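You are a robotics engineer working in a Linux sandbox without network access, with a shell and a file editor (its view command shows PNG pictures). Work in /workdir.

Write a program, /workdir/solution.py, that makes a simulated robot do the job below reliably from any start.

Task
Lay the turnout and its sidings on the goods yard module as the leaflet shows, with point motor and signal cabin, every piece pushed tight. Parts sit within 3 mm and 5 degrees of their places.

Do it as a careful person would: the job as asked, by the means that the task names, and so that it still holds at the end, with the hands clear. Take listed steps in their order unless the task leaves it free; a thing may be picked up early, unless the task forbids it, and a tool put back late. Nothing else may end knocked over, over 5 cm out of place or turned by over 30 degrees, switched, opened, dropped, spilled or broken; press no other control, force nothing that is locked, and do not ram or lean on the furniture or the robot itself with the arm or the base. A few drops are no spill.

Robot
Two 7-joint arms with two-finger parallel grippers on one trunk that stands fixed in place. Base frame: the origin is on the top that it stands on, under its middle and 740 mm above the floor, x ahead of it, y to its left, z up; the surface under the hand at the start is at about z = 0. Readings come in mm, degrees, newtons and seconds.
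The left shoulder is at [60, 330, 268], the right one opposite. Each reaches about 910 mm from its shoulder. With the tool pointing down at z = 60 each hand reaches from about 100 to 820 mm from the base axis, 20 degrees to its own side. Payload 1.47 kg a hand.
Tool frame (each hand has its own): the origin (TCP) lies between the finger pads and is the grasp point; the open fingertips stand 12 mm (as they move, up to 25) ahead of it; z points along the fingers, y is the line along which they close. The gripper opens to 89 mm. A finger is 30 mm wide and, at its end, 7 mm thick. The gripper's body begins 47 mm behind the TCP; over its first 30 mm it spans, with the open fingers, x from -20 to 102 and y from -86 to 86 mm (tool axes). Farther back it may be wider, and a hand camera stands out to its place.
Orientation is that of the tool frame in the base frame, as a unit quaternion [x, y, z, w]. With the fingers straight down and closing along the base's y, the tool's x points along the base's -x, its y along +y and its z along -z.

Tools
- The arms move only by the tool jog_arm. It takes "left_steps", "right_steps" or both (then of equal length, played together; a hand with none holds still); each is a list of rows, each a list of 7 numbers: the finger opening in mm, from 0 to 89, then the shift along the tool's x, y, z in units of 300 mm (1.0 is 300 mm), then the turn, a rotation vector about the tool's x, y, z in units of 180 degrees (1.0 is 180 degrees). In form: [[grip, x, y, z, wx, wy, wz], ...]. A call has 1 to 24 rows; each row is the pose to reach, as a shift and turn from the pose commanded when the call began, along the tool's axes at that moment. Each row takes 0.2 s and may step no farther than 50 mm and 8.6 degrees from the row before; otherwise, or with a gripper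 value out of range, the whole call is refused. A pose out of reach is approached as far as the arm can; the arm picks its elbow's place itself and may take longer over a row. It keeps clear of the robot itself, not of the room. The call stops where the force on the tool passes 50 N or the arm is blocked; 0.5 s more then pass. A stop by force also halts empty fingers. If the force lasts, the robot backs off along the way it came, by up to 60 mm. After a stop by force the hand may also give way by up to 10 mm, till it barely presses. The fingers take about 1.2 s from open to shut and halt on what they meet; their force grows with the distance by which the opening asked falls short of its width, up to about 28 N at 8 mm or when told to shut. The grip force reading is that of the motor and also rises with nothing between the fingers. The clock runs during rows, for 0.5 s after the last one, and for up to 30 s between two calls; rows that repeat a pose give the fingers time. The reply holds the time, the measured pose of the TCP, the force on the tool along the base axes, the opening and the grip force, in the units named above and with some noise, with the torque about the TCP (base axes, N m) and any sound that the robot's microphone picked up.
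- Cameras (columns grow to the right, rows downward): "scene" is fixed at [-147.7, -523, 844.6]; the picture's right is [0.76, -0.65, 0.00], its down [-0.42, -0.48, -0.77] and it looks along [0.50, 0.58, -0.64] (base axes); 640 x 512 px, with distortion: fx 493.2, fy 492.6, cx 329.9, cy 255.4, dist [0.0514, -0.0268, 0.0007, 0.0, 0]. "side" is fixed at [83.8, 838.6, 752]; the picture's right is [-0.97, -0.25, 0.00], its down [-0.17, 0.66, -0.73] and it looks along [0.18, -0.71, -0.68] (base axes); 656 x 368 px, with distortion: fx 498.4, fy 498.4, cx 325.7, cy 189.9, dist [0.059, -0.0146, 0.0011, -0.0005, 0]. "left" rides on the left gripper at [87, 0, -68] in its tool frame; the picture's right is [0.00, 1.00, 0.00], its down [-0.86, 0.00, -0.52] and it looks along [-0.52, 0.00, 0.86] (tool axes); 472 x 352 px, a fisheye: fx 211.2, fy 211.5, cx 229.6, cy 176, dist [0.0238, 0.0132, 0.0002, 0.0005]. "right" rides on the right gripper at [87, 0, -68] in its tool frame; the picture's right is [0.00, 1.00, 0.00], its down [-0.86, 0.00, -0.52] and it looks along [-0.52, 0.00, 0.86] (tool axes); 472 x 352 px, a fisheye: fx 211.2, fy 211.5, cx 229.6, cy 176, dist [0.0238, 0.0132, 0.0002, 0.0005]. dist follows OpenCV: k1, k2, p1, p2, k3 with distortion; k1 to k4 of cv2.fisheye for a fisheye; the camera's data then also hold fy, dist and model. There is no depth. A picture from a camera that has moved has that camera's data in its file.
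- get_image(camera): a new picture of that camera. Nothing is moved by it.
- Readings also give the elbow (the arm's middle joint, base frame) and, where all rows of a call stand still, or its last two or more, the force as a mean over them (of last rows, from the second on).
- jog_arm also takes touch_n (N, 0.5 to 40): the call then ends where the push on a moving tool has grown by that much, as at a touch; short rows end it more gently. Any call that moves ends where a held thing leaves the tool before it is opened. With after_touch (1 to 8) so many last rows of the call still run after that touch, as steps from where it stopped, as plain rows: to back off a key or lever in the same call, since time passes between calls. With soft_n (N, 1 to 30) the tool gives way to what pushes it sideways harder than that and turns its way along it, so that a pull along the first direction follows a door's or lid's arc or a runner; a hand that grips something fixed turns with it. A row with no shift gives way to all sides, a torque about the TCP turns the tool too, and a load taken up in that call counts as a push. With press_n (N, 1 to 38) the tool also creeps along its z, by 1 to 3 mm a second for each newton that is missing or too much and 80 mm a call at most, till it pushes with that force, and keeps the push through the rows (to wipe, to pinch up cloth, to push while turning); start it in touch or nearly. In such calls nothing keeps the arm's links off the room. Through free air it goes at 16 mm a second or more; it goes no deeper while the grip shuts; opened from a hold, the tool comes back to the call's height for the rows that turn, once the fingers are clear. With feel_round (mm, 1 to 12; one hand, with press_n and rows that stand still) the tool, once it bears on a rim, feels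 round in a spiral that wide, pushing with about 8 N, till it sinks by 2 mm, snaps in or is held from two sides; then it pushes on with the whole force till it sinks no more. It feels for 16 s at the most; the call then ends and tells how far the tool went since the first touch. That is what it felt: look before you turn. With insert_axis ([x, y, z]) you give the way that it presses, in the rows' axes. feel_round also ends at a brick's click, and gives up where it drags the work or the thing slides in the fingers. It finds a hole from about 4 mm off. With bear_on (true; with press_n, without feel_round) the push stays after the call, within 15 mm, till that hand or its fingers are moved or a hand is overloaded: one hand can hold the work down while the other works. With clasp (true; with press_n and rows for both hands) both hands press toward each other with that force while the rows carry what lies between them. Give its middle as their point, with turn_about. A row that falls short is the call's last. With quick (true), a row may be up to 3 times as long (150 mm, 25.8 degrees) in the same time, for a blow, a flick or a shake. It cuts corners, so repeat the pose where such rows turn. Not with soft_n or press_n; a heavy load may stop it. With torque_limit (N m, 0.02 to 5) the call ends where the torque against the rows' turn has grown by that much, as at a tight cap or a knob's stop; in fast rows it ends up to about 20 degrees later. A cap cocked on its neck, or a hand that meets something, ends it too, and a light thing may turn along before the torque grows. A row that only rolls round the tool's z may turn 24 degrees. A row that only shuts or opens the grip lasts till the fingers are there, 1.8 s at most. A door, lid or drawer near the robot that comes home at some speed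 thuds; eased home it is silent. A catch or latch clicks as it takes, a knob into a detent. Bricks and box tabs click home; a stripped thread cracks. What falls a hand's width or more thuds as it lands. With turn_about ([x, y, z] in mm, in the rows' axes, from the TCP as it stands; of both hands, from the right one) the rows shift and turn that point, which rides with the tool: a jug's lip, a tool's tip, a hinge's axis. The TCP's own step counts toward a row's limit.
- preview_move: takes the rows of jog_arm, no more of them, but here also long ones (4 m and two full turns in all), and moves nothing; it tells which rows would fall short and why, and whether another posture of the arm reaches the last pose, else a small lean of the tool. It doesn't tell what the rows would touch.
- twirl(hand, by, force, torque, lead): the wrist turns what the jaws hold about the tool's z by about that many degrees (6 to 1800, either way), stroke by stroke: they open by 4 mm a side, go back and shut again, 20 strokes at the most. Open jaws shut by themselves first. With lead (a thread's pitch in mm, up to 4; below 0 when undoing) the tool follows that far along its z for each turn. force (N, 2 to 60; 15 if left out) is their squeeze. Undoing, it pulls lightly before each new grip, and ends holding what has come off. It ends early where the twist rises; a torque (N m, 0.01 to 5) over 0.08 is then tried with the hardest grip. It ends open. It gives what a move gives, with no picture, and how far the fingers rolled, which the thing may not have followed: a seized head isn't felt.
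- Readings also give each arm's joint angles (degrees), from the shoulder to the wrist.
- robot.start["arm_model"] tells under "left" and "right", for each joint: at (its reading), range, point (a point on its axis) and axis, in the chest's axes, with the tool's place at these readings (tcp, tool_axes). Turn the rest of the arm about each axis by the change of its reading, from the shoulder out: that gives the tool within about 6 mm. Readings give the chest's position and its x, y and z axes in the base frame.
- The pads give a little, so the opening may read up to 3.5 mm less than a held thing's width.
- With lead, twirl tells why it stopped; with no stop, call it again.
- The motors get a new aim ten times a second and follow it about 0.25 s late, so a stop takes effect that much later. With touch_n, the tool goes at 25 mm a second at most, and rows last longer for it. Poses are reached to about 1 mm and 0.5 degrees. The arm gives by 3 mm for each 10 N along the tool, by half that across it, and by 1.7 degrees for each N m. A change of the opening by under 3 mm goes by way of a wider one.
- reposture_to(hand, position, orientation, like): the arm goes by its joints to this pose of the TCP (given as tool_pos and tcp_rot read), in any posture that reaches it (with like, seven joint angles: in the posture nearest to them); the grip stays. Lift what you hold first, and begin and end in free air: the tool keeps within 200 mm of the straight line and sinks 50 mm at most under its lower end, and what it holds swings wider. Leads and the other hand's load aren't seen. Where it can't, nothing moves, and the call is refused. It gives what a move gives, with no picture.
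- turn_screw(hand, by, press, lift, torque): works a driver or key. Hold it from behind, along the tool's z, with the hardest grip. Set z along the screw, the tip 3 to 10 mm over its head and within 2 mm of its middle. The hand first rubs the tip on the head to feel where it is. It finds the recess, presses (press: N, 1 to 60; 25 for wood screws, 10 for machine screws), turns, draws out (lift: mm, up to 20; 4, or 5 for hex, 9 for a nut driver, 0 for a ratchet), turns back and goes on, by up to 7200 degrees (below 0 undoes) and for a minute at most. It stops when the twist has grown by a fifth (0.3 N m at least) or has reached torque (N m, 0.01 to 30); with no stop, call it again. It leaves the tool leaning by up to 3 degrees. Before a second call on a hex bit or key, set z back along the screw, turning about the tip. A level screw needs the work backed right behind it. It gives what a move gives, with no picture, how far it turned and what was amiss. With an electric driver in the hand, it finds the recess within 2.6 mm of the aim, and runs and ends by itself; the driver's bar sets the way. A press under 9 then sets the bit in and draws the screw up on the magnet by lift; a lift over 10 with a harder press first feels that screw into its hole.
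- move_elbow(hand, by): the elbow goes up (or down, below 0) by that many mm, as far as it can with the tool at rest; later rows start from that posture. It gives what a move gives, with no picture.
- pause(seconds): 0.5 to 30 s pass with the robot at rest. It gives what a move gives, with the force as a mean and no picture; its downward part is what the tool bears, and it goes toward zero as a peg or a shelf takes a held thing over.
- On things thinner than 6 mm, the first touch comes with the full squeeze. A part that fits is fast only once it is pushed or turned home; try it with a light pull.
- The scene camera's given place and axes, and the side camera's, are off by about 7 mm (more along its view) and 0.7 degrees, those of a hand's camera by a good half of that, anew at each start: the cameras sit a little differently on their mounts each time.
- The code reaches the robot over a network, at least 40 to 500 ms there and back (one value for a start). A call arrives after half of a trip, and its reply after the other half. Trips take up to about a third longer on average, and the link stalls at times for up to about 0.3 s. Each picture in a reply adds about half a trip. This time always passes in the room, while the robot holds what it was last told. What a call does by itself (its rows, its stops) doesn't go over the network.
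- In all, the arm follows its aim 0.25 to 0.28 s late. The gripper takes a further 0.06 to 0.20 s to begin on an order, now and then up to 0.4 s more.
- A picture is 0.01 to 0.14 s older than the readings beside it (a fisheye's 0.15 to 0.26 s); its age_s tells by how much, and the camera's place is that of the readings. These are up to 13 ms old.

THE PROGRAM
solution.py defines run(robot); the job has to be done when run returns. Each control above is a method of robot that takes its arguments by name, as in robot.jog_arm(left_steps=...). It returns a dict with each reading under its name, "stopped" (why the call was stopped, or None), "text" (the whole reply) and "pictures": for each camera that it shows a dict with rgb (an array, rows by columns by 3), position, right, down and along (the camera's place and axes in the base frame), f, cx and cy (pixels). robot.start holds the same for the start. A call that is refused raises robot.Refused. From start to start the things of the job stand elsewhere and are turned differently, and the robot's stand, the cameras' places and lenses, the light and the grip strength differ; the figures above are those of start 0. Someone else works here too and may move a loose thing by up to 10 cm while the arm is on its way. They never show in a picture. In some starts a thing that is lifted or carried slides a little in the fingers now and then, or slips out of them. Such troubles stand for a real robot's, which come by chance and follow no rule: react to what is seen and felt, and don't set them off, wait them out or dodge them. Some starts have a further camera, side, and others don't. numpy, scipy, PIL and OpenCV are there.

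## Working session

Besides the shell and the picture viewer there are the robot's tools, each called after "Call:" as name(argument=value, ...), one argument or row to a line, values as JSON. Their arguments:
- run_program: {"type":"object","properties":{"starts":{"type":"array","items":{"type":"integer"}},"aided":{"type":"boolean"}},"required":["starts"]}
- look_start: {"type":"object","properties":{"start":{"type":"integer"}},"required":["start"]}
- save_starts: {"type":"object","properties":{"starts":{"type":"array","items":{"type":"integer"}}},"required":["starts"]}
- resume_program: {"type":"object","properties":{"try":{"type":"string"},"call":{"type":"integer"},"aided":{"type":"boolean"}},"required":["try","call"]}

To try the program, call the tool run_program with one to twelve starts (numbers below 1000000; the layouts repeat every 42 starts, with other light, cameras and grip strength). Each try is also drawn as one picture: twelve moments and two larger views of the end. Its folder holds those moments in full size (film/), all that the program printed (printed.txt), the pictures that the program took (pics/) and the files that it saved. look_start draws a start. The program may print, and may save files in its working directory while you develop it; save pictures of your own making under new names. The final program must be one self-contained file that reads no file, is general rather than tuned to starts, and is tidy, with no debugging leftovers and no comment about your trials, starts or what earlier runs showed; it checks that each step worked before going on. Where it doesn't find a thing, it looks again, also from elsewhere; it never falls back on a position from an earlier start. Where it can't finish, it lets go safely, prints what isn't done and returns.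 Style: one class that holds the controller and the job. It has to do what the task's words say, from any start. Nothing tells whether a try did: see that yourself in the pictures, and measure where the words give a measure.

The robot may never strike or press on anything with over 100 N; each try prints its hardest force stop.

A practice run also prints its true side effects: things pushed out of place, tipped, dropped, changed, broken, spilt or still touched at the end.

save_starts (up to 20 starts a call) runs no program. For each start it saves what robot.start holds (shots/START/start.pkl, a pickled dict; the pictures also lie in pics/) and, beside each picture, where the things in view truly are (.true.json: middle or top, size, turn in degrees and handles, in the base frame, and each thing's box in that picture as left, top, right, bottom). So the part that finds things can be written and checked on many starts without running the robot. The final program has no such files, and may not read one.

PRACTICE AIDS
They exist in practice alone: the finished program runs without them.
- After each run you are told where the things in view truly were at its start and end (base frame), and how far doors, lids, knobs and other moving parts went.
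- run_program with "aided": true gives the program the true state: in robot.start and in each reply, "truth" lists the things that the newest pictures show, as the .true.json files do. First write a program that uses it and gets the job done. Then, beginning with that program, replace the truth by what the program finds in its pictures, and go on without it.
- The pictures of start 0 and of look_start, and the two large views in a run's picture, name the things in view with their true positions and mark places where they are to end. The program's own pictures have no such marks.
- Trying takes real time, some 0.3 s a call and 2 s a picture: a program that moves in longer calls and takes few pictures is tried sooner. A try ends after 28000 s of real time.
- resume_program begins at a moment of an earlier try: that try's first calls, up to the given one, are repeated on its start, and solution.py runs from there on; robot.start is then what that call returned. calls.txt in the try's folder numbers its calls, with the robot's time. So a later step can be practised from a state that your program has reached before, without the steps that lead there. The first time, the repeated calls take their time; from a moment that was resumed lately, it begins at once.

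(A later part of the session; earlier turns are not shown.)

```bash
cd /workdir; cat src/c_camera.py src/d_find.py
```

```text
    # ---------------------------------------------------------------- the hand's camera

    def pixels(self, points):
        """Where points given in the camera's frame appear in its fisheye picture."""
        radius = np.hypot(points[..., 0], points[..., 1]) + 1e-6
        angle = np.arctan2(radius, points[..., 2])
        square, (k1, k2, k3, k4) = angle * angle, map(float, self.lens['dist'])
        scale = angle * (1 + square * (k1 + square * (k2 + square * (k3 + square * k4)))) / radius
        return np.stack([points[..., 0] * scale * self.lens['f'] + self.lens['cx'],
                         points[..., 1] * scale * self.lens['fy'] + self.lens['cy']], -1)

    def project(self, view, points):
        camera = view.tool @ self.mount
        return self.pixels((points - camera[:3, 3]) @ camera[:3, :3])

    def eye(self, view):
        return (view.tool @ self.mount)[:3, 3]

    def sample(self, view, image, points):
        """The image's values at a two-dimensional array of points in the room."""
        where = self.project(view, points).astype(np.float32)
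        return cv2.remap(image, where, None, cv2.INTER_LINEAR)

    def make_view(self, rgb, tool, opening):
        """A picture as brightness and two tints, with the hand's state when it was taken."""
        red, green, blue = np.log(rgb.astype(np.float32) + 8).transpose(2, 0, 1)
        colour = np.dstack([green, red - blue, green - (red + blue) / 2])
        view = SimpleNamespace(tool=tool, opening=opening, colour=colour, odds=None)
        self.mark_clear(view)
        return view

    def mark_clear(self, view):
        """Marks the pixels that show neither the robot nor the rim of the lens."""
        rows, columns = np.indices(view.colour.shape[:2])
        down = (rows - self.lens['cy']) / self.lens['f']
        right = (columns - self.lens['cx']) / self.lens['f']
        clear = ((np.hypot(down, right) < 1) & (down < 0.55)).astype(np.uint8)
        bodies = [apply(view.tool, fill(box, 8)) for box in self.finger_boxes(view.opening)]
        rings = yawed(np.arange(0, 360, 15))[:, None, :3, 0] * POST_RADIUS + grid([0], [0], [0, 60, 120])[0]
        bodies += [rings.reshape(-1, 3) + post for post in self.posts]
        for body in bodies:
            points = apply(np.linalg.inv(view.tool @ self.mount), body)
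            if (points[:, 2] > 0).any():
                outline = cv2.convexHull(self.pixels(points[points[:, 2] > 0]).astype(np.int32))
                cv2.fillConvexPoly(clear, outline, 0)
        view.clear = cv2.erode(clear, disc(2), borderValue=0).astype(np.float32)

    def relative_colour(self, view):
        """The picture with the table's tint and the local light level taken out."""
        colour = view.colour - np.float32([0, *self.table_tint])
        light, tint, green = cv2.resize(colour, None, fx=0.25, fy=0.25,
                                        interpolation=cv2.INTER_AREA).transpose(2, 0, 1)
        ground = (abs(tint + 0.08) < 0.17) & (abs(green + 0.02) < 0.06) & (view.clear[::4, ::4] > 0)
        level = overall = np.percentile(light[ground] if ground.any() else light, 65)
        for _ in range(3):
            weight = (ground & (light > level - 0.22)).astype(np.float32)
            level = ((cv2.GaussianBlur(weight * light, (0, 0), 6) + 0.01 * overall)
                     / (cv2.GaussianBlur(weight, (0, 0), 6) + 0.01))
        colour[..., 0] -= cv2.resize(level, colour.shape[1::-1])
        return colour

    def material_odds(self, view):
        """For each material and pixel, the log odds of that material against bare ground.

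        The first layer instead holds the odds of anything at all but bare ground.
        """
        if view.odds is None:
            colour = self.relative_colour(view)
            fit = []
            for shades in COLOURS.values():
                fit.append(sum(share / np.prod(spread) / (
                    1 + (((colour - np.float32(mean)) / np.float32(spread)) ** 2).sum(-1) / 6) ** 4.5
                    for share, mean, spread in shades))
            top = grid(np.linspace(-1, 1, 130), np.linspace(-1, 1, 600), [1]).reshape(-1, 3) * BOARD
            on_board = self.silhouette(view, apply(self.board, top))
            on_board = np.clip(cv2.blur(on_board, (5, 5)), 0.002, 0.998)
            ground = on_board * fit[1] + (1 - on_board) * fit[0]
            fit[0] = np.full_like(ground, 60)
            view.odds = np.clip(np.log((np.float32(fit) + FLOOR) / (ground + FLOOR)), -3, 3)
            view.odds[[MATERIALS.index(material) for material in TELLTALES]] *= 3
        return view.odds

    def silhouette(self, view, points):
        mask = np.zeros(view.clear.shape, np.float32)
        column, row = np.round(self.project(view, points)).astype(int).T
        inside = (row >= 0) & (row < mask.shape[0]) & (column >= 0) & (column < mask.shape[1])
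        mask[row[inside], column[inside]] = 1
        return cv2.morphologyEx(mask, cv2.MORPH_CLOSE, np.ones((5, 5), np.uint8))

    def find_spot(self, view, point, sign, reach):
        """Pixel of a brass peg (sign 1) or a bluish screw (sign -1) near a point, or None."""
        steps = np.arange(-reach - 8, reach + 8.1, 0.5)
        offsets = grid(steps, steps, [0])[:, :, 0]
        ray = point - self.eye(view)
        if -ray[2] < 0.72 * length(ray) or self.sample(view, view.clear, point + offsets).min() < 1:
            return None
        tint = sign * self.sample(view, view.colour, point + offsets)[..., 1]
        tint = cv2.GaussianBlur(tint, (0, 0), 2)
        ring = disc(14) - np.pad(disc(11), 3)
        contrast = (tint - cv2.dilate(tint, ring)) * (length(offsets) <= reach)
        peak = np.unravel_index(contrast.argmax(), contrast.shape)
        if contrast[peak] < 0.03:
            return None
        distance = length(offsets - offsets[peak])
        tint -= np.median(tint[(distance > 5.5) & (distance < 7)])
        weight = np.clip(tint / tint[peak] - 0.25, 0, 0.4) * (distance < 5.5)
        return self.project(view, point + np.tensordot(weight, offsets) / weight.sum())

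    def find_table_tint(self, views):
        patch = grid(np.arange(130, 300, 3), np.arange(-100, 350, 3), [0])[:, :, 0]
        self.table_tint = np.median(np.vstack([
            self.sample(view, view.colour, patch)[self.sample(view, view.clear, patch) == 1]
            for view in views]), 0)[1:]

    def find_board(self, views):
        """Rough pose of the board, from a rectangle of its colour seen from above."""
        plan = grid(np.arange(150, 650, 2), np.arange(-450, 950, 2), [BOARD[2]])[:, :, 0]
        total = weights = 1e-3
        for view in views:
            tint = cv2.GaussianBlur(view.colour, (0, 0), 1)[..., 1:] - self.table_tint
            alike = np.exp(-(((tint - COLOURS['board'][0][1][1:]) / (0.07, 0.04)) ** 2).sum(-1))
            rays = plan - self.eye(view)
            weight = self.sample(view, view.clear, plan) * (rays[..., 2] / length(rays)) ** 6
            total, weights = total + weight * self.sample(view, alike, plan), weights + weight
        evidence = np.float32(total / weights - 0.5) * (weights > 0.02)
        around = grid(np.arange(-190, 191, 2), np.arange(-310, 311, 2), [0])[:, :, 0]
        fits = []
        for yaw in np.arange(-20, 20.1, 0.5):
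            outside = (abs(around @ yawed(yaw)[:3, :3]) - BOARD)[..., :2].max(-1)
            kernel = np.float32(np.clip(-outside, -1, 1) * (outside < 10))
            match = cv2.filter2D(evidence, -1, kernel / abs(kernel).sum(),
                                 borderType=cv2.BORDER_CONSTANT)
            fits.append((2 * match.max(), *plan.reshape(-1, 3)[match.argmax(), :2], yaw))
        quality, x, y, yaw = max(fits)
        self.board = pose_of((x, y, 0), (0, 0, yaw))
        return quality > 0.5

    def calibrate(self, views):
        """Fits the board's pose and the camera's mount together to the screws and pegs."""
        marks, board, mount = np.array(SCREWS + PEGS), self.board, self.mount

        def misses(change):
            self.mount = mount @ pose_of(change[:3], change[3:6])
            self.board = board @ pose_of((*change[6:8], 0), (0, 0, change[8]))
            places = apply(self.board, marks)
            errors = [self.project(view, places[mark]) - pixel for view, mark, pixel in sightings]
            return np.concatenate(errors + [change[:3] / 20, change[3:6] / 2, change[6:] / 100])

        change = np.zeros(9)
        for reach in (11, 5, 3):
            sightings = [(view, mark, self.find_spot(view, place, 1 if mark >= len(SCREWS) else -1, reach))
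                         for view in views for mark, place in enumerate(apply(self.board, marks))]
            sightings = [sighting for sighting in sightings if sighting[2] is not None]
            change = least_squares(misses, change, loss='soft_l1', f_scale=0.3).x
            errors = misses(change)
        for view in views:
            self.mark_clear(view)
        return len(sightings) >= 24 and np.median(abs(errors)) < 0.5

    @staticmethod
    def fingertip(opening):
        """How far the fingertips stand ahead of the TCP; their links swing as they close."""
        return np.sqrt(55 ** 2 - (opening / 2 - 9) ** 2) - 29.7

    def finger_boxes(self, opening):
        """Pad, link and knuckle of both fingers as pairs of corners in the tool's frame."""
        tip, inner = self.fingertip(opening), opening / 2
        return [((-half, side * near, tip - top), (half, side * far, tip - bottom))
                for half, near, far, bottom, top in ((15, inner, inner + 7.5, 0, 38),
                                                     (16, inner + 2, inner + 22, 38, 53),
                                                     (18, inner + 4, inner + 40, 51, 75))
                for side in (1, -1)]

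    # ---------------------------------------------------------------- finding the parts

    def evidence(self, view, part):
        """The view's material odds, blanked where the hand or another known part shows."""
        others = [apply(other.pose, other.fine[:, :3]) for other in self.parts.values()
                  if other is not part and other.pose is not None]
        taken = cv2.dilate(self.silhouette(view, np.vstack(others)), disc(1))
        return self.material_odds(view) * (view.clear * (1 - taken))

    def visible(self, part, patches, pose, view):
        """Those patches that face the camera and are not hidden by the part itself."""
        rays = apply(np.linalg.inv(pose), self.eye(view)) - patches[:, :3]
        facing = (rays * patches[:, 3:6]).sum(1) > 0
        patches, rays = patches[facing], rays[facing] / length(rays[facing])[:, None]
        start = patches[:, :3] + 0.3 * np.sign(patches[:, 3:6]) - part.corner
        cells = (start + np.arange(0.5, 30, 0.8)[:, None, None] * rays) // VOXEL
        cells = np.clip(cells.astype(int), 0, np.array(part.voxels.shape) - 1)
        return patches[~part.voxels[tuple(cells.T)].any(1)]

    def support(self, view, odds, patches, poses):
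        """Summed odds under the patches for each pose, and the pixels that they cover."""
        into_camera = np.float32(np.linalg.inv(view.tool @ self.mount) @ poses)
        patches = np.float32(patches)
        places = apply(into_camera, patches[:, :3])
        areas = patches[:, 3:6] @ np.swapaxes(into_camera[:, :3, :3], 1, 2)
        covered = np.maximum(-np.einsum('ijk,ijk->ij', places, areas), 0)
        covered *= self.lens['f'] ** 2 / np.einsum('ijk,ijk->ij', places, places) ** 1.5
        where = self.pixels(places)
        height, width = view.clear.shape
        where = np.float32(np.clip(where, 0, (width - 1, height - 1)))
        counted = covered * cv2.remap(view.clear, where, None, cv2.INTER_NEAREST)
        where[..., 1] += height * patches[:, 6]
        found = cv2.remap(odds.reshape(-1, width), where, None, cv2.INTER_LINEAR)
        return (covered * found).sum(1), counted.sum(1)

    def refine(self, part, pose, sights, spread, frame=None, rough=False):
        """Best pose near a guess, given pairs of a view and its evidence.

        spread tells how far the part may be shifted along and turned about the frame's axes.
        """
        free, mean = np.flatnonzero(spread), np.zeros(6)
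        covariance = np.diag(np.square(spread, dtype=float)[free])
        pivot = np.eye(4) if frame is None else frame.copy()
        pivot[:3, 3] = apply(pose, part.middle)[0]
        random = np.random.default_rng(0)

        def moved(change):
            return pivot @ pose_of(change[..., :3], change[..., 3:]) @ np.linalg.inv(pivot) @ pose

        def score(poses):
            return np.sum([self.support(view, odds, patches, poses)
                           for (view, odds), patches in zip(sights, shown)], 0)

        for skin in [part.coarse] if rough else [part.medium, part.medium if part.long else part.fine]:
            shown = [self.visible(part, skin, moved(mean), view) for view, _ in sights]
            for _ in range(3 + 2 * len(free)):
                steps = np.zeros((6 * len(free), 6))
                steps[:, free] = random.multivariate_normal(0 * free, covariance, len(steps))
                steps = np.vstack([steps, -steps])
                doubt = (5 if rough else 40) * length((mean + steps)[:, free] / np.take(spread, free)) ** 2
                best = steps[np.argsort(doubt - score(moved(mean + steps))[0])[:2 * len(free)]]
                mean += best.mean(0)
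                covariance = 0.55 * covariance + 0.45 * best[:, free].T @ best[:, free] / len(best)
        total, pixels = score(moved(mean)[None])[:, 0]
        return SimpleNamespace(pose=moved(mean), score=total, quality=total / (pixels + 50))


    def occupied(self, views, points):
        """For a two-dimensional array of points, the share of views that show no bare ground there."""
        votes, weights = np.zeros((2, *points.shape[:2]))
        for view in views:
            rays = points - self.eye(view)
            weight = self.sample(view, view.clear, points) * (rays[..., 2] / length(rays)) ** 4
            taken = cv2.blur(np.float32(self.material_odds(view)[0] > 0), (3, 3))
            votes += weight * self.sample(view, taken, points)
            weights += weight
        return np.float32(votes / (weights + 0.02))

    def on_ground(self, points):
        """The points of the table or the board under these."""
        on_board = (abs(apply(np.linalg.inv(self.board), points)) < BOARD)[..., :2].all(-1)
        return np.concatenate([points[..., :2], BOARD[2] * on_board[..., None]], -1)

    def resting(self, part, turn=(0, 0, 0)):
        """The part, turned so, lying on the ground with its middle over the origin."""
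        pose = pose_of(turn=turn) @ pose_of(-part.middle)
        return raised(pose, -apply(pose, part.medium[:, :3])[:, 2].min())

    def crowding(self, view, part, pose):
        """How much of a ring around the part shows anything but ground and known parts."""
        shape = self.silhouette(view, apply(pose, part.fine[:, :3]))
        ring = (cv2.dilate(shape, disc(6)) > cv2.dilate(shape, disc(2))) & (view.clear > 0)
        return (self.evidence(view, part)[0][ring] > 0.5).sum() / (ring.sum() + 1)

    def search(self, part, views, cells, blobs, rest):
        """Best fit of the part with its middle on one of the cells, which lie in numbered blobs."""
        sights = [(view, self.evidence(view, part)) for view in views]
        ranks = length(cells[:, None] - [self.eye(view) for view in views]).argsort(1).argsort(1)
        turned = yawed(np.arange(0, 360, 6 if part.long else 15)) @ rest
        poses = pose_of(cells)[:, None] @ turned
        patches = part.coarse[part.coarse[:, 3:6] @ rest[2, :3] > -1]
        patches = patches[length(patches[:, 3:6]) > 6][::3 if part.long else 1]
        sums = np.zeros((2, *poses.shape[:2]))
        for (view, odds), rank in zip(sights, ranks.T):
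            near = np.flatnonzero(rank < 3)
            for batch in (near[first:first + 20] for first in range(0, len(near), 20)):
                found = self.support(view, odds, patches, poses[batch].reshape(-1, 4, 4))
                sums[:, batch] += np.reshape(found, (2, -1, len(turned)))
        quality, fits = sums[0] / (sums[1] + 50), []
        while len(fits) < 5 and quality.max() > (fits[0].quality - 1 if fits else -np.inf):
            cell, yaw = np.unravel_index(quality.argmax(), quality.shape)
            near = [sight for sight, rank in zip(sights, ranks[cell]) if rank < 3]
            fit = max((self.refine(part, poses[cell, index], near, (3, 3, 0, 0, 0, 4), rough=True)
                       for index in (yaw, yaw - len(turned) // 2)), key=lambda fit: fit.quality)
            fit.quality -= 4 * np.mean([self.crowding(view, part, fit.pose) for view, _ in near])
            fits = sorted(fits + [fit], key=lambda fit: -fit.quality)
            quality[blobs == blobs[cell]] = -np.inf
        return fits[0]

    def find_parts(self, views, rests=((0, 0, 0),)):
        """Finds the loose parts in a survey, surest first, and maps the other things about."""
        plan = self.on_ground(grid(np.arange(-10, 540, 3), np.arange(-330, 900, 3), [0])[:, :, 0])
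        taken = cv2.blur(self.occupied(views, plan + (0, 0, 8)), (3, 3))
        across, along, _ = np.moveaxis(apply(np.linalg.inv(self.board), plan), -1, 0)
        for part in self.parts.values():
            part.pose = part.pose if part.seated else None
        for group in (['turnout'], ['curve'], PLACES, PLACES, PLACES):
            free = np.uint8((taken > 0.5) & (self.gap_to_parts(plan) > 4))
            depth = cv2.distanceTransform(free, cv2.DIST_L2, 3)
            ridge = ((depth > 0) & (depth > cv2.dilate(depth, disc(2)) - 0.5) & (depth < 10)
                     & (across < BOARD[0]) & (abs(along) < 400))
            blobs = cv2.connectedComponents(free)[1][ridge]
            fits = [(self.search(part, views, plan[ridge], blobs, self.resting(part, rest)), part)
                    for part in map(self.parts.get, group) if part.pose is None and ridge.any()
                    for rest in rests]
            for fit, part in sorted(fits, key=lambda pair: -pair[0].quality):
                if (part.pose is None and fit.quality > 0.8
                        and self.gap_to_parts(apply(fit.pose, part.middle))[0] > 5):
                    part.pose = fit.pose
        self.clutter = plan[(taken > 0.65) & (self.gap_to_parts(plan) > 12)]

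    def gap_to_parts(self, points, without=None):
        """How far each point is from the nearest known part, seen from above."""
        known = [apply(part.pose, part.medium[:, :3]) for part in self.parts.values()
                 if part.pose is not None and part is not without]
        return cKDTree(np.vstack(known)[:, :2]).query(points[..., :2], distance_upper_bound=80)[0]
```

```bash
cd /workdir; cat src/e_arm.py src/f_hold.py
```

```text
    # ---------------------------------------------------------------- reach and clearance

    def forward(self, joints):
        """Tool poses for rows of joint angles, with each joint's point and axis."""
        turns = pose_of(turn=self.arm.axes * (joints - self.arm.at)[..., None])
        turns[..., :3, 3] = self.arm.points - apply(turns, self.arm.points[:, None])[..., 0, :]
        chain = np.stack(list(itertools.accumulate(np.swapaxes(turns, 0, 1), np.matmul)), 1)
        return (chain[:, -1] @ self.arm.tool, apply(chain, self.arm.points[:, None])[..., 0, :],
                (chain[..., :3, :3] @ self.arm.axes[..., None])[..., 0])

    def solve(self, poses, joints):
        """Joint angles near the given ones that reach the poses, and how awkward they are."""
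        low, high = self.arm.range.T
        joints = np.broadcast_to(joints, (len(poses), 7)).astype(float)
        tool, _, axes = self.forward(joints)
        roll = np.linalg.inv(tool) @ poses
        joints[:, 6] += np.sign(axes[0, 6] @ tool[0, :3, 2]) * np.degrees(
            np.arctan2(roll[:, 1, 0] - roll[:, 0, 1], roll[:, 0, 0] + roll[:, 1, 1]))
        for _ in range(14):
            tool, points, axes = self.forward(joints)
            miss = np.c_[(poses - tool)[:, :3, 3], 300 * np.radians(turn_of(poses @ np.linalg.inv(tool)))]
            slopes = np.concatenate([np.cross(axes, tool[:, None, :3, 3] - points), 300 * axes], 2)
            damped = np.swapaxes(slopes, 1, 2) @ slopes + 100 * np.eye(6)
            step = np.degrees(slopes @ np.linalg.solve(damped, miss[..., None]))[..., 0]
            joints += step / np.maximum(abs(step).max(1, keepdims=True) / 25, 1)
            joints[:, :6] = np.clip(joints, low, high)[:, :6]
        joints[:, 6] = (joints[:, 6] + 180) % 360 - 180
        slack = np.minimum(joints - low, high - joints)
        awkward = ((joints[:, 2] / 70) ** 2 + (joints[:, 4] / 80) ** 2
                   + (np.maximum(1 - slack / (20, 20, 20, 10, 20, 20, 25), 0) ** 2).sum(1) * 4)
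        return joints, np.where((length(miss) < 0.5) & (slack.min(1) > 3), awkward, np.inf)

    def postures(self, poses):
        """The least awkward joint angles for each pose, from several places of the elbow."""
        x, y, _ = (apply(poses, [0, 0, -250])[:, 0] - self.arm.points[0]).T
        bearing = self.arm.axes[0, 2] * np.degrees(np.arctan2(y, x))
        seeds = np.array([(-swing, -10 - abs(swing) / 2, swing, 140, 0, 50, 0)
                          for swing in (0, 25, -25, 50, -50)])
        seeds = seeds + np.multiply.outer(bearing, np.eye(7)[:1])
        joints, awkward = self.solve(poses.repeat(5, 0), seeds.reshape(-1, 7))
        best = awkward.reshape(-1, 5).argmin(1) + 5 * np.arange(len(poses))
        return joints[best], awkward[best]

    @staticmethod
    def cells_of(points):
        cells = np.clip(points[..., :2] - MAP_CORNER, 0, MAP_SIZE - 1).astype(int)
        return cells[..., 0], cells[..., 1]

    def map_room(self):
        """Heights of all but the parts; the leaflet and the bottles get all the room they may take."""
        plan = grid(*map(np.arange, MAP_CORNER + 0.5, MAP_CORNER + MAP_SIZE), [0])[:, :, 0]
        if self.board is None:
            room = np.full(MAP_SIZE, 120)
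        else:
            across, along, _ = np.moveaxis(apply(np.linalg.inv(self.board), plan), -1, 0)
            room = np.maximum(self.on_ground(plan)[..., 2], 2 * (across - BOARD[0] - 5))
            room = np.maximum(room, 100 * (along > BOARD[1] + 60))
        if self.clutter is not None:
            clutter = np.zeros(MAP_SIZE, np.uint8)
            clutter[self.cells_of(self.clutter)] = 65
            room = np.maximum(room, cv2.dilate(clutter, disc(4)))
        for post in self.posts:
            room[length(plan - post) < POST_RADIUS] = 255
        self.room = np.uint8(np.minimum(room, 255))
        self.map_heights()

    def map_heights(self, without=None):
        """Adds the parts to the room's heights, and widens these by each of the margins."""
        heights = self.room.copy()
        for part in self.parts.values():
            if part.pose is not None and part is not without:
                points = apply(part.pose, part.fine[:, :3])
                np.maximum.at(heights, self.cells_of(points), np.uint8(points[:, 2] + 0.5))
        self.heights = np.dstack([cv2.dilate(heights, disc(margin)) for margin in MARGINS])

    def outline(self, opening):
        """Points all over the hand, in the tool's frame."""
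        boxes = self.finger_boxes(opening) + HAND_BOXES
        return np.vstack([fill(box, spacing) for box, spacing in zip(boxes, (4, 4, 8, 8, 8, 8, 12, 12, 20))])

    def clearance(self, poses, outline):
        """For each pose, the number of margins that the outline keeps."""
        points = apply(poses, outline)
        above = np.minimum(points[..., 2:] - 1, 254) > self.heights[self.cells_of(points)]
        return above.all(-2).sum(-1)

    # ---------------------------------------------------------------- moving the arm

    def tool(self):
        turn = Rotation.from_quat(self.readings['left_tcp_rot']).as_rotvec(degrees=True)
        return pose_of(self.readings['left_tool_pos'], turn)

    def act(self, control, **arguments):
        """Calls one of the robot's controls, and tells whether that call was stopped."""
        try:
            self.readings = getattr(self.robot, control)(**arguments)
        except self.robot.Refused as refusal:
            raise Trouble(f'{control} was refused: {refusal}') from None
        self.snapped |= 'snap' in self.readings['text']
        stopped = bool(self.readings['stopped'])
        if stopped or distance(self.tool(), self.aim) > 3:
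            self.aim = self.tool()
        if self.held and self.readings['left_opening'] < self.held.opening - 3:
            part, self.held = self.held.part, None
            raise Trouble(f'the {part.name} slipped out of the fingers')
        return stopped

    def move(self, pose, step=30, **options):
        """Goes to a pose in a straight line, and tells whether it got there."""
        change = np.linalg.inv(self.aim) @ pose
        shift, turn = change[:3, 3], turn_of(change)
        if length(shift) + length(turn) < 0.05:
            return True
        count = min(int(max(length(shift) / step, length(turn) / 4)) + 1, 24)
        rows = np.outer(np.arange(1, count + 1) / count, [*shift / 300, *turn / 180])
        self.aim = pose
        stopped = self.act('jog_arm', left_steps=[[self.opening, *row] for row in rows.tolist()], **options)
        return not stopped and distance(self.tool(), pose) <= 3

    def set_fingers(self, opening):
        self.opening = float(np.clip(opening, 0, 89))
        self.act('jog_arm', left_steps=[[self.opening, 0, 0, 0, 0, 0, 0]])

    def reposture(self, hand, pose, joints):
        self.act('reposture_to', hand=hand, position=pose[:3, 3].tolist(), like=list(map(float, joints)),
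                 orientation=Rotation.from_matrix(pose[:3, :3]).as_quat().tolist())

    def travel(self, goal):
        """Goes up, over and down to a pose as low as is safe, and tells whether it got there."""
        outline = self.outline(self.readings['left_opening'])
        if self.held:
            outline = np.vstack([outline, apply(np.linalg.inv(self.held.pose), self.held.part.medium[::3, :3])])
        floors = np.arange(25, 300, 15)
        ups, overs = (raised(pose, np.maximum(floors - apply(pose, outline)[:, 2].min(), 0))
                      for pose in (self.aim, goal))
        starts, _ = self.solve(ups, self.readings['left_joint angles'])
        ends, awkward = self.solve(overs, self.postures(goal[None])[0])
        needed = self.clearance(np.array([ups[-1], overs[-1]]), outline).min()
        for up, over, start, end, cost in zip(ups, overs, starts, ends, awkward):
            path = self.forward(np.linspace(start, end, 60))[0]
            if cost < np.inf and self.clearance(raised(path, -12), outline).min() >= max(needed, 1):
                self.move(up)
                try:
                    self.reposture('left', over, end)
                except Trouble:
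                    if self.held is None and self.holding():
                        raise
                    return False
                if distance(self.tool(), over) <= 3:
                    self.aim = over
                    return self.move(goal)
                return False
        return False

    def look(self):
        self.act('pause', seconds=0.5)
        picture = self.robot.get_image(camera='left')['pictures']['left']
        return self.make_view(picture['rgb'], self.tool(), self.readings['left_opening'])

    def look_from(self, stands):
        """Views from those places of the camera, each with its yaw, that the arm can get to."""
        poses = [pose_of(place) @ pointing(yaw, 10) @ pose_of(-self.mount[:3, 3]) for place, yaw in stands]
        return [self.look() for pose in poses if self.travel(pose)]

    def look_at(self, part, side):
        """A close view of the part, as nearly as may be from above one of its long sides."""
        points, middle = apply(part.pose, part.coarse[::4, :3]), apply(part.pose, part.middle)[0]
        slants = grid(*[np.linspace(-0.6, 0.6, 5)] * 2, [1]).reshape(-1, 3)
        eyes = middle + slants / length(slants)[:, None] * (215 if part.long else 175)
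        tools = pointing(*grid(np.arange(0, 360, 30), (-20, 0, 20, 40)).reshape(-1, 2).T)
        poses = (pose_of(eyes)[:, None] @ tools @ pose_of(-self.mount[:3, 3])).reshape(-1, 4, 4)
        seen = apply(np.linalg.inv(poses @ self.mount), points)
        seen = seen[..., :2] / length(seen)[..., None]
        hidden = ((abs(seen[..., 0]) > 0.7) | (seen[..., 1] > 0.15) | (seen[..., 1] < -0.66)).mean(1)
        wanted = (0.55 * side * part.pose[:3, 0] - slants)[:, :2]
        cost = 10 * hidden + 3 * length(wanted).repeat(len(tools))
        best = np.argsort(cost)[:400]
        best = best[self.clearance(raised(poses[best], -20), self.outline(89)[::3]) == len(MARGINS)][:150]
        joints, awkward = self.postures(poses[best])
        cost = cost[best] + awkward + abs(joints - self.readings['left_joint angles']).max(1) / 150
        for index in np.argsort(cost)[:min(8, np.isfinite(cost).sum())]:
            if self.travel(poses[best[index]]):
                return self.look()
        raise Trouble(f'found no place from which to look at the {part.name}')

    # ---------------------------------------------------------------- holding the parts

    def grips(self, part, floor=2.5):
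        """Ways to hold the part as it lies, with the fingertips so high above its foot or higher."""
        points, middle = apply(part.pose, part.medium[:, :3]), apply(part.pose, part.middle)[0]
        floor = max(points[:, 2].min() + floor, points[:, 2].max() - 28)
        x, y, _ = min(part.pose[:3, :3].T, key=lambda axis: abs(axis[2]))
        bends = (0, 0.5, 1) if part.long else (0,)
        for quarter, bend, lean in itertools.product(range(4), bends, LEANS):
            heading = np.degrees(np.arctan2(y, x) - bend * np.arctan(BRANCH_SLOPE)) + 90 * quarter
            run = (points - middle) @ yawed(heading)[:3, 0]
            step = 8 if part.long else 4
            for along in step * np.arange(run.min() // step, run.max() // step + 2):
                tips = pose_of((*middle[:2], floor + 15 * abs(np.sin(np.radians(lean)))))
                tips = tips @ yawed(heading) @ pose_of((along, 0, 0)) @ pointing(0, lean)
                grip = self.grip_at(part, np.linalg.inv(part.pose) @ tips)
                if grip:
                    grip.lean, grip.bend = lean, bend
                    yield grip

    def grip_at(self, part, tips):
        """The grip with the fingertips at this pose in the part's frame, or None if it is poor."""
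        points = apply(np.linalg.inv(tips), part.medium[:, :3])
        x, y, z = points.T
        between = y[(abs(x) < 17) & (z < 1)]
        if len(between) == 0 or np.ptp(between) > 78 or ((z < -62) & (x > -45) & (x < 112)).any():
            return None
        on_pads = (abs(x) < 14) & (z < -1) & (z > -36)
        sides = [points[on_pads & (abs(y - edge) < 0.8)] for edge in (between.min(), between.max())]
        if min(map(len, sides)) < 2:
            return None
        centres = np.array([side.mean(0) for side in sides])
        contact = min(length(np.ptp(side, axis=0)) for side in sides)
        if contact < 11 or abs(centres[0, 0] - centres[1, 0]) > contact / 2:
            return None
        width = np.ptp(between)
        return SimpleNamespace(pose=tips @ pose_of((0, between.min() + width / 2, -self.fingertip(width))),
                               width=width, contact=contact, centre=apply(tips, centres.mean(0))[0])

    def choose_grip(self, part, grips, target, spot):
        """The best grip that suits the part here and at the target, near a spot on it; or None."""
        self.map_heights(without=part)
        options = []
        for grip in grips:
            poses = np.array([part.pose, target]) @ grip.pose
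            room = self.clearance(poses, self.outline(grip.width + 5)).min()
            grip.opening = grip.width + (5, 5, 7, 11, 14)[room]
            grip.cost = ((np.inf, 2.5, 0.8, 0.2, 0)[room] + abs(grip.lean) / 40 + 30 / grip.contact
                         + length((grip.centre - spot)[:2]) / (25 if part.long else 6)
                         + 2 * sum(distance(pose, failure) < 15 for pose in poses for failure in self.failures))
            if room:
                options.append(grip)
        options = sorted(options, key=lambda grip: grip.cost)[:120]
        if not options:
            return None
        joints, awkward = self.postures(np.vstack([[part.pose @ grip.pose, target @ grip.pose] for grip in options]))
        for grip, first, last, cost in zip(options, joints[::2], joints[1::2], awkward[::2] + awkward[1::2]):
            grip.cost += cost + abs(first - last).max() / 200
        best = min(options, key=lambda grip: grip.cost)
        return best if best.cost < np.inf else None

    def sight(self, part, views, flips=(0,)):
        """Brings the part's pose up to date from close views; it has to be about where it was."""
        sights = [(view, self.evidence(view, part)) for view in views]
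        centre = pose_of(apply(part.pose, part.middle)[0])
        fits = [self.refine(part, centre @ yawed(flip) @ np.linalg.inv(centre) @ part.pose, sights,
                            (3, 3, 0, 0, 0, 3)) for flip in flips]
        fit = max(fits, key=lambda fit: fit.score)
        if fit.quality < 0.8:
            raise Trouble(f'the {part.name} is not where it was')
        part.pose, part.views = fit.pose, views

    def grasp(self, part, grip):
        """Takes hold of the part after a last look at it."""
        self.map_heights()
        self.failures.append(part.pose @ grip.pose)
        if not self.travel(raised(part.pose @ grip.pose, HOVER)):
            raise Trouble(f'found no way to the {part.name}')
        self.set_fingers(grip.opening)
        view, before = self.look(), part.pose
        earlier = part.views
        self.sight(part, [view])
        if earlier and distance(before, part.pose) < 4:
            self.sight(part, earlier + [view])
        pose = part.pose @ grip.pose
        self.move(raised(pose, 40))
        if not self.move(pose, step=3, touch_n=4):
            raise Trouble(f'the fingers did not get down to the {part.name}')
        self.set_fingers(grip.width - 10)
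        if abs(self.readings['left_opening'] - grip.width + 1) > 4:
            raise Trouble(f'the fingers did not close on the {part.name} as expected')
        self.failures.pop()
        self.log_closed(part)
        miss = np.linalg.inv(pose) @ self.tool()
        self.held = SimpleNamespace(part=part, opening=self.readings['left_opening'], release=grip.opening,
                                    pose=grip.pose @ pose_of(miss[:3, 3] * (1, 0, 1), turn_of(miss) * (0, 1, 0)))
        self.map_heights(without=part)

    def holding(self):
        return self.readings['left_opening'] > self.opening + 3

    def check_hold(self):
        """Looks whether the held part has slid or swung between the pads."""
        view, part = self.look(), self.held.part
        expected = view.tool @ np.linalg.inv(self.held.pose)
        sights = [(view, self.evidence(view, part))]
        fit = self.refine(part, expected, sights, (3, 0, 3, 0, 4, 0), frame=view.tool)
        self.log_hold(part, view, expected, fit, sights)

    def release(self):
        """Opens the fingers and lifts them clear of the part."""
        held, self.held = self.held, None
        held.part.pose = self.settled(held.part, self.tool() @ np.linalg.inv(held.pose))
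        held.part.views = []
        self.set_fingers(held.release)
        self.move(raised(self.aim, HOVER))
        self.map_heights()

    def settled(self, part, pose):
        """The pose in which a part that is let go of there comes to stand."""
        x, y, _ = self.board[:3, :3].T @ pose[:3, 0]
        spot = pose_of(self.on_ground(apply(pose, part.middle))[0])
        return spot @ yawed(turn_of(self.board)[2] + np.degrees(np.arctan2(y, x))) @ self.resting(part)

    def bring_over(self, target):
        """Carries the held part to a little above the target."""
        self.failures.append(target @ self.held.pose)
        if not self.travel(raised(target @ self.held.pose, 22)):
            raise Trouble(f'found no way to carry the {self.held.part.name}')
        self.failures.pop()
        self.check_hold()

    def set_down(self, target):
        self.bring_over(target)
        self.move(raised(target @ self.held.pose, -4), step=1.2, touch_n=3)
        self.release()
```

```bash
cd /workdir; cat src/g_job.py dev.py tail.py; cat src/colours.txt
```

```text
    # ---------------------------------------------------------------- the job

    def place_of(self, part):
        return self.board @ pose_of((*PLACES[part.name], BOARD[2]))

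    def survey(self, attempt):
        """Views of the whole work top, from somewhere else with each attempt."""
        self.set_fingers(89)
        x, z = ((290, 300), (250, 270), (330, 280))[attempt % 3]
        return self.look_from([((x, y, z), -90) for y in np.linspace(720, -60, 7)])

    def find_module(self):
        """Finds the board, and gives the survey in which it was found."""
        for attempt in range(3):
            self.board = None
            self.map_room()
            views = self.survey(attempt)
            if len(views) < 4:
                continue
            self.find_table_tint(views)
            if not self.find_board(views):
                continue
            self.map_room()
            close = self.look_from([(apply(self.board, (0, y, 220))[0], yaw) for y, yaw in BOARD_STANDS])
            if self.calibrate(views + close):
                self.parts['stub'].pose = self.board @ pose_of(STUB)
                self.parts['stub'].seated = True
                return views
        raise Trouble('the board was not found')

    def free_spots(self, part):
        """Places on the table with room all round for the part and the hand, nearest first."""
        spots = apply(self.board, grid(np.arange(-110, -260, -25), np.arange(-280, 281, 25), [0]).reshape(-1, 3))
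        spots = spots[length(spots[:, None] - self.posts).min(1) > 210]
        self.map_heights(without=part)
        reach = length((part.coarse[:, :3] - part.middle)[:, :2]).max()
        around = fill(((-45, -reach - 20, 5), (45, reach + 20, 5)), 8)
        spots = spots[self.clearance(pose_of(spots), around) > 1]
        return spots[np.argsort(length(spots - part.pose[:3, 3]))]

    def take(self, part, target):
        """Grasps the part so that it can go to the target, after moving it aside if need be."""
        for _ in range(3):
            grips = list(self.grips(part))
            grip = self.choose_grip(part, grips, target, part.middle)
            if grip:
                return self.grasp(part, grip)
            self.move_aside(part, grips)
            self.sight(part, [self.look_at(part, side) for side in (-1, 1)])
        raise Trouble(f'found no grip on the {part.name}')

    def move_aside(self, part, grips):
        for spot, yaw in itertools.product(self.free_spots(part)[:6:2], (0, 90, -90, 180)):
            target = pose_of(spot, turn_of(self.board)) @ yawed(yaw) @ self.resting(part)
            grip = self.choose_grip(part, grips, target, part.middle)
            if grip:
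                self.grasp(part, grip)
                return self.set_down(target)
        raise Trouble(f'found no grip on the {part.name}')

    def lay_track(self, part):
        """Sets a track piece down short of its place, and from there pushes it onto the last one."""
        place = self.place_of(part)
        bend = int(part.name == 'curve')
        forward = (place @ yawed(-bend * np.degrees(np.arctan(BRANCH_SLOPE))))[:3, :3]

        def shifted(across, along):
            return pose_of(forward @ (across, along, 0)) @ place

        if distance(part.pose, shifted(0, -RUN_UP / 2)) > RUN_UP:
            self.take(part, shifted(0, -RUN_UP))
            self.set_down(shifted(0, -RUN_UP))
        grips = [grip for grip in self.grips(part) if grip.bend == bend and grip.width < 25 and grip.contact > 20]
        grip = self.choose_grip(part, grips, place, np.array([0, -24, 0]))
        if not grip:
            raise Trouble(f'found no grip for pushing the {part.name}')
        self.grasp(part, grip)
        self.snapped = False

        def pins_in():
            return ((self.tool() @ np.linalg.inv(self.held.pose) - place)[:3, 3] @ forward)[1] > 3 - PIN_LENGTH

        for across in (0, 1.5, -1.5, 3, -3):
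            if pins_in() or self.snapped:
                break
            self.move(shifted(across, -PIN_LENGTH - 4) @ self.held.pose, step=4, touch_n=10)
            self.move(shifted(across, 12) @ self.held.pose, step=1, touch_n=10)
        tight = self.snapped or pins_in() and not self.move(
            pose_of(12 * forward[:, 1]) @ self.aim, step=0.5, touch_n=18)
        self.release()
        return tight

    def peg_down(self, part):
        """Presses the point motor or the signal cabin onto its pegs."""
        place = self.place_of(part)
        self.take(part, place)
        self.bring_over(place)
        self.snapped = False
        self.move(raised(place @ self.held.pose, 9), step=4, touch_n=3)
        self.move(raised(place @ self.held.pose, -7), step=1, touch_n=10)
        if not self.snapped:
            self.act('jog_arm', left_steps=[[self.opening, 0, 0, 0, 0, 0, 0]] * 2, press_n=15, feel_round=4,
                     insert_axis=(-self.aim[2, :3]).tolist())
            self.aim = self.tool()
        self.release()
        return self.snapped

    def fit(self, part):
        """Does one step of the leaflet and checks it."""
        self.sight(part, [self.look_at(part, side) for side in (-1, 1)], flips=(0, 180))
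        tight = self.lay_track(part) if part.name in TRACK_LENGTH else self.peg_down(part)
        self.sight(part, [self.look()])
        if not tight or distance(part.pose, self.place_of(part)) > 4:
            raise Trouble(f'the {part.name} did not snap into its place')
        part.pose, part.seated = self.place_of(part), True

    def let_go(self):
        """Lowers whatever is in the fingers till it touches, opens them and lifts the hand."""
        self.held = None
        if self.holding():
            lowest = apply(self.aim, self.outline(self.readings['left_opening']))[:, 2].min()
            self.move(raised(self.aim, -lowest), step=2, touch_n=3)
        self.set_fingers(self.readings['left_opening'] + 8)
        self.move(raised(self.aim, max(130 - self.aim[2, 3], 0)))

    def build(self):
        """Takes the leaflet's steps in order; after any trouble it lets go and looks anew."""
        self.reposture('right', pose_of((220, -330, 440)) @ pointing(180, 0), (0, -45, 0, 130, 0, 85, 0))
        self.find_parts(self.find_module())
        self.map_room()
        for part in map(self.parts.get, PLACES):
            for attempt in range(ATTEMPTS):
                try:
                    if attempt:
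                        self.let_go()
                        self.find_parts(self.survey(attempt))
                        self.map_room()
                    if part.pose is None:
                        raise Trouble(f'the {part.name} was not found')
                    self.fit(part)
                    print(f'The {part.name} is in its place.')
                    break
                except Trouble as trouble:
                    print(f'Looking again: {trouble}.')
            else:
                raise Trouble(f'the {part.name} could not be fitted')

    def run(self):
        try:
            self.build()
        except Trouble as trouble:
            print(f'Giving up: {trouble}.')
        self.let_go()
        missing = [name for name in PLACES if not self.parts[name].seated]
        print(f'Not done: {", ".join(missing)}.' if missing else 'The goods yard is laid.')


import pickle, time
np.set_printoptions(suppress=True, linewidth=200, precision=1)
class Dev(YardBuilder):
    def __init__(s, robot):
        s.shots = []; s.out = open('log.txt', 'w'); s.tag = ''
        super().__init__(robot)
    def say(s, *a): print(*a, file=s.out, flush=True)
    def act(s, control, **k):
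        aim = s.aim
        try: return super().act(control, **k)
        except Trouble as t: s.say('   !!', t); raise
        finally:
            l = s.readings; snd = [t.replace('(left hand): the force on the tool changed by as much as was asked; the commanded pose now','')[:150] for t in l['text'].split('\n') if not t.startswith(('left_', 'right_', 'chest', 'clock', 'left joints'))]
            if control != 'pause' or snd: s.say('  ', control[:3], '%.0f' % l['clock'], {a: b for a, b in k.items() if a in ('touch_n', 'press_n')} or '', l['left_tool_pos'], (s.tool() - aim)[:3, 3] if control == 'jog_arm' else (np.array(k['like']) - l[k['hand'] + '_joint angles']).__abs__().max().round() if 'like' in k else '', np.round(l['left_joint angles']).astype(int), 'F', l['left_wrist_force'], 'o', l['left_opening'], snd or '')
    def make_view(s, rgb, tool, opening):
        s.shots.append(dict(rgb=rgb, tool=tool, opening=opening, tag=s.tag, held=s.held and (s.held.part.name, s.held.pose), poses={n: p.pose for n, p in s.parts.items()}))
        v = super().make_view(rgb, tool, opening); v.n = len(s.shots) - 1; return v
    def brief(s, p): return '%s(%.1f %.1f %.1f)' % (p.name[:3], *apply(p.pose, (p.fine[:, :3].min(0) + p.fine[:, :3].max(0)) / 2)[0, :2], np.degrees(np.arctan2(p.pose[1, 0], p.pose[0, 0]))) if p.pose is not None else p.name + ' NONE'
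    def find_parts(s, *a, **k):
        super().find_parts(*a, **k); s.say('FOUND board', s.board[:2, 3], turn_of(s.board)[2].round(2), *[s.brief(p) for p in s.parts.values() if not p.seated])
    def refine(s, part, pose, sights, *a, **k):
        f = super().refine(part, pose, sights, *a, **k)
        if not k.get('rough'):
            d = np.linalg.inv(pose) @ f.pose; e = np.linalg.inv(s.place_of(part)) @ f.pose
            s.say(' fit', part.name[:3], [v.n for v, _ in sights], 'q%.2f s%.0f' % (f.quality, f.score), 'd', apply(d, part.middle)[0] - part.middle, turn_of(d), *(('off', apply(e, part.middle)[0] - part.middle, turn_of(e)[2].round(1)) if length(e[:3, 3]) < 40 else ()))
        return f
    def log_hold(s, part, view, expected, fit, sights):
        t, n = s.support(view, sights[0][1], s.visible(part, part.fine, expected, view), expected[None]); s.say(' HOLD q0 %.2f' % (t[0] / (n[0] + 50)))
    def log_closed(s, part):
        if part.views and len(part.views) > 1 or part.name not in TRACK_LENGTH:
            v = s.look(); s.say(' CLOSED'); s.refine(part, part.pose, [(v, s.evidence(v, part))], (3, 3, 0, 0, 0, 3))
    def grasp(s, part, g):
        P = part.pose @ g.pose; s.say('GRASP', s.brief(part), 'yaw %.0f' % np.degrees(np.arctan2(-P[0, 1], P[1, 1])), 'lean', g.lean, 'w%.1f o%.1f c%.0f cost%.1f' % (g.width, g.opening, g.contact, g.cost), g.centre)
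        super().grasp(part, g)
    def fit(s, part):
        s.tag = part.name; s.say('==', part.name)
        try: super().fit(part)
        except Trouble as t: s.say('TROUBLE', t); raise
def run(robot):
    b = Dev(robot)
    try: b.run()
    finally: b.say('cpu', time.process_time()); pickle.dump(dict(shots=b.shots, lens={k: v for k, v in b.lens.items() if k != 'rgb'}, mount=b.mount, board=b.board, tint=b.table_tint), open('shots.pkl', 'wb'))


def run(robot):
    YardBuilder(robot).run()
# Shades of each material: share, mean and spread of log brightness, red against blue and green
# against both, all relative to the bare table.
COLOURS = {
    'table': [(0.6, (-0.20, 0.02, -0.003), (0.16, 0.04, 0.012)),
              (0.4, (-0.02, -0.01, -0.002), (0.06, 0.02, 0.012))],
    'board': [(0.3, (-0.14, -0.18, -0.044), (0.11, 0.02, 0.012)),
              (0.7, (0.02, -0.18, -0.043), (0.05, 0.02, 0.012))],
    'block': [(1, (-0.73, 0.13, 0.017), (0.23, 0.10, 0.023))],
    'track': [(0.6, (-0.86, -0.10, -0.030), (0.27, 0.09, 0.025)),
              (0.4, (-0.49, -0.26, -0.062), (0.23, 0.05, 0.012))],
    'brass': [(1, (-0.34, 0.24, 0.061), (0.24, 0.13, 0.038))],
    'green': [(1, (-0.58, -0.41, 0.252), (0.36, 0.17, 0.154))],
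    'deck': [(1, (-0.11, -0.17, -0.039), (0.15, 0.05, 0.012))],
    'red': [(1, (-1.04, 0.43, -0.374), (0.35, 0.16, 0.102))],
    'yellow': [(1, (-0.19, 0.43, 0.146), (0.28, 0.21, 0.076))],
    'concrete': [(1, (-0.11, -0.30, -0.064), (0.18, 0.08, 0.017))],
    'black': [(1, (-1.09, -0.10, -0.061), (0.41, 0.16, 0.052))],
    'copper': [(1, (-0.66, 0.54, -0.107), (0.30, 0.21, 0.027))],
    'steel': [(1, (-0.04, -0.30, -0.071), (0.35, 0.06, 0.012))],
    'rod': [(1, (-0.20, -0.21, -0.053), (0.24, 0.09, 0.019))],
    'roof': [(1, (-0.63, -0.48, -0.096), (0.08, 0.05, 0.012))],
    'cream': [(1, (-0.33, -0.09, -0.020), (0.18, 0.05, 0.015))],
    'brick': [(1, (-1.36, 0.41, -0.165), (0.27, 0.18, 0.081))],
    'window': [(1, (-0.90, -0.07, -0.022), (0.26, 0.15, 0.030))],
}
```

```bash
cd /workdir; ls runs/017_start2; tail -20 runs/017_start2/log.txt | cut -c1-220; tail -5 runs/017_start2/calls.txt | cut -c1-200; cat runs/017_start2/printed.txt
```

```text
calls.txt
film
film.png
log.txt
pics
printed.txt
solution.py
 fit tur [20, 21] q2.40 s37416 d [-0.7 -0.4  0. ] [0. 0. 0.]
 fit tur [20, 21] q1.43 s21664 d [-6.1 -5.4  0. ] [0.  0.  2.9]
GRASP tur(290.3 191.4 3.2) yaw -92 lean 0 w32.8 o37.8 c11 cost5.5 [  -4.9 -130.1    9. ]
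   rep 156  [299.8, 186.8, 87.6] 0.0 [ 30 -23   0 166   0  38 119] F [0.3, -0.2, 0.1] o 33.1 
   jog 158  [299.9, 186.8, 87.6] [-0.1 -0.2  0.3] [ 30 -23   0 166   0  38 119] F [0.4, -1.0, -0.2] o 38.0 
 fit tur [22] q2.43 s22196 d [-0. -2.  0.] [0.  0.  0.3]
 fit tur [20, 21, 22] q2.40 s59375 d [-0.2  0.1  0. ] [ 0.   0.  -0.2]
   jog 162  [300.0, 184.8, 67.6] [ 0.2 -0.4  0.3] [ 30 -19   1 166   0  32 119] F [0.0, 0.1, 0.5] o 38.0 
   jog 166 {'touch_n': 4} [300.5, 184.6, 28.6] [ 0.7 -0.6  1.3] [ 30  -9   1 167   0  22 119] F [-1.5, 1.1, 1.5] o 38.0 ["stopped in row 14  lies on the row's line, as far along as the tool got"]
TROUBLE the fingers did not get down to the turnout
   jog 167  [300.0, 184.7, 28.4] [-0.5  0.1 -0.2] [ 30  -9   1 167   1  22 119] F [-2.4, -0.5, -0.1] o 46.1 
   jog 169  [298.7, 184.0, 129.4] [-1.8 -0.6 -0.6] [ 30 -30   2 162   1  48 119] F [-0.5, -0.3, 0.0] o 46.1 
   jog 170  [298.7, 183.8, 129.1] [-1.8 -0.8 -0.9] [ 30 -30   2 162   1  48 119] F [-0.5, 0.7, 0.4] o 88.8 
   rep 173  [244.7, 645.9, 182.5] 1.0 [-57 -23  -1 150  -8  45  38] F [-0.6, 0.2, -0.6] o 88.8 
   rep 176  [244.7, 515.0, 182.1] 0.0 [-40 -48   1 165  -9  57  55] F [-0.9, 0.1, -0.3] o 88.8 
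   rep 179  [244.7, 385.2, 182.8] 1.0 [ -7 -64   2 170  -8  74  86] F [-0.5, 0.1, -0.1] o 88.8 
   rep 182  [244.4, 255.3, 182.6] 3.0 [ 28 -54   3 165  -6  74 122] F [0.6, 0.9, 0.3] o 88.8 
   rep 186  [244.1, 126.3, 182.8] 3.0 [ 49 -30   3 151  -5  67 144] F [0.8, 0.2, 0.3] o 88.8 
   rep 188  [244.1, -4.3, 182.8] 1.0 [ 36  -8  27 131  -2  65 153] F [0.0, 0.6, -0.2] o 88.8 
   rep 192  [244.5, -134.0, 182.8] 2.0 [ 94  17 -27 104   4  70 156] F [0.7, -0.1, -0.3] o 88.8 
111 189.7 s pause
112 189.8 s get_image
113 192.1 s reposture_to
114 193.2 s pause
115 193.4 s get_image
The feeder is in its place.
Looking again: the fingers did not get down to the turnout.
```

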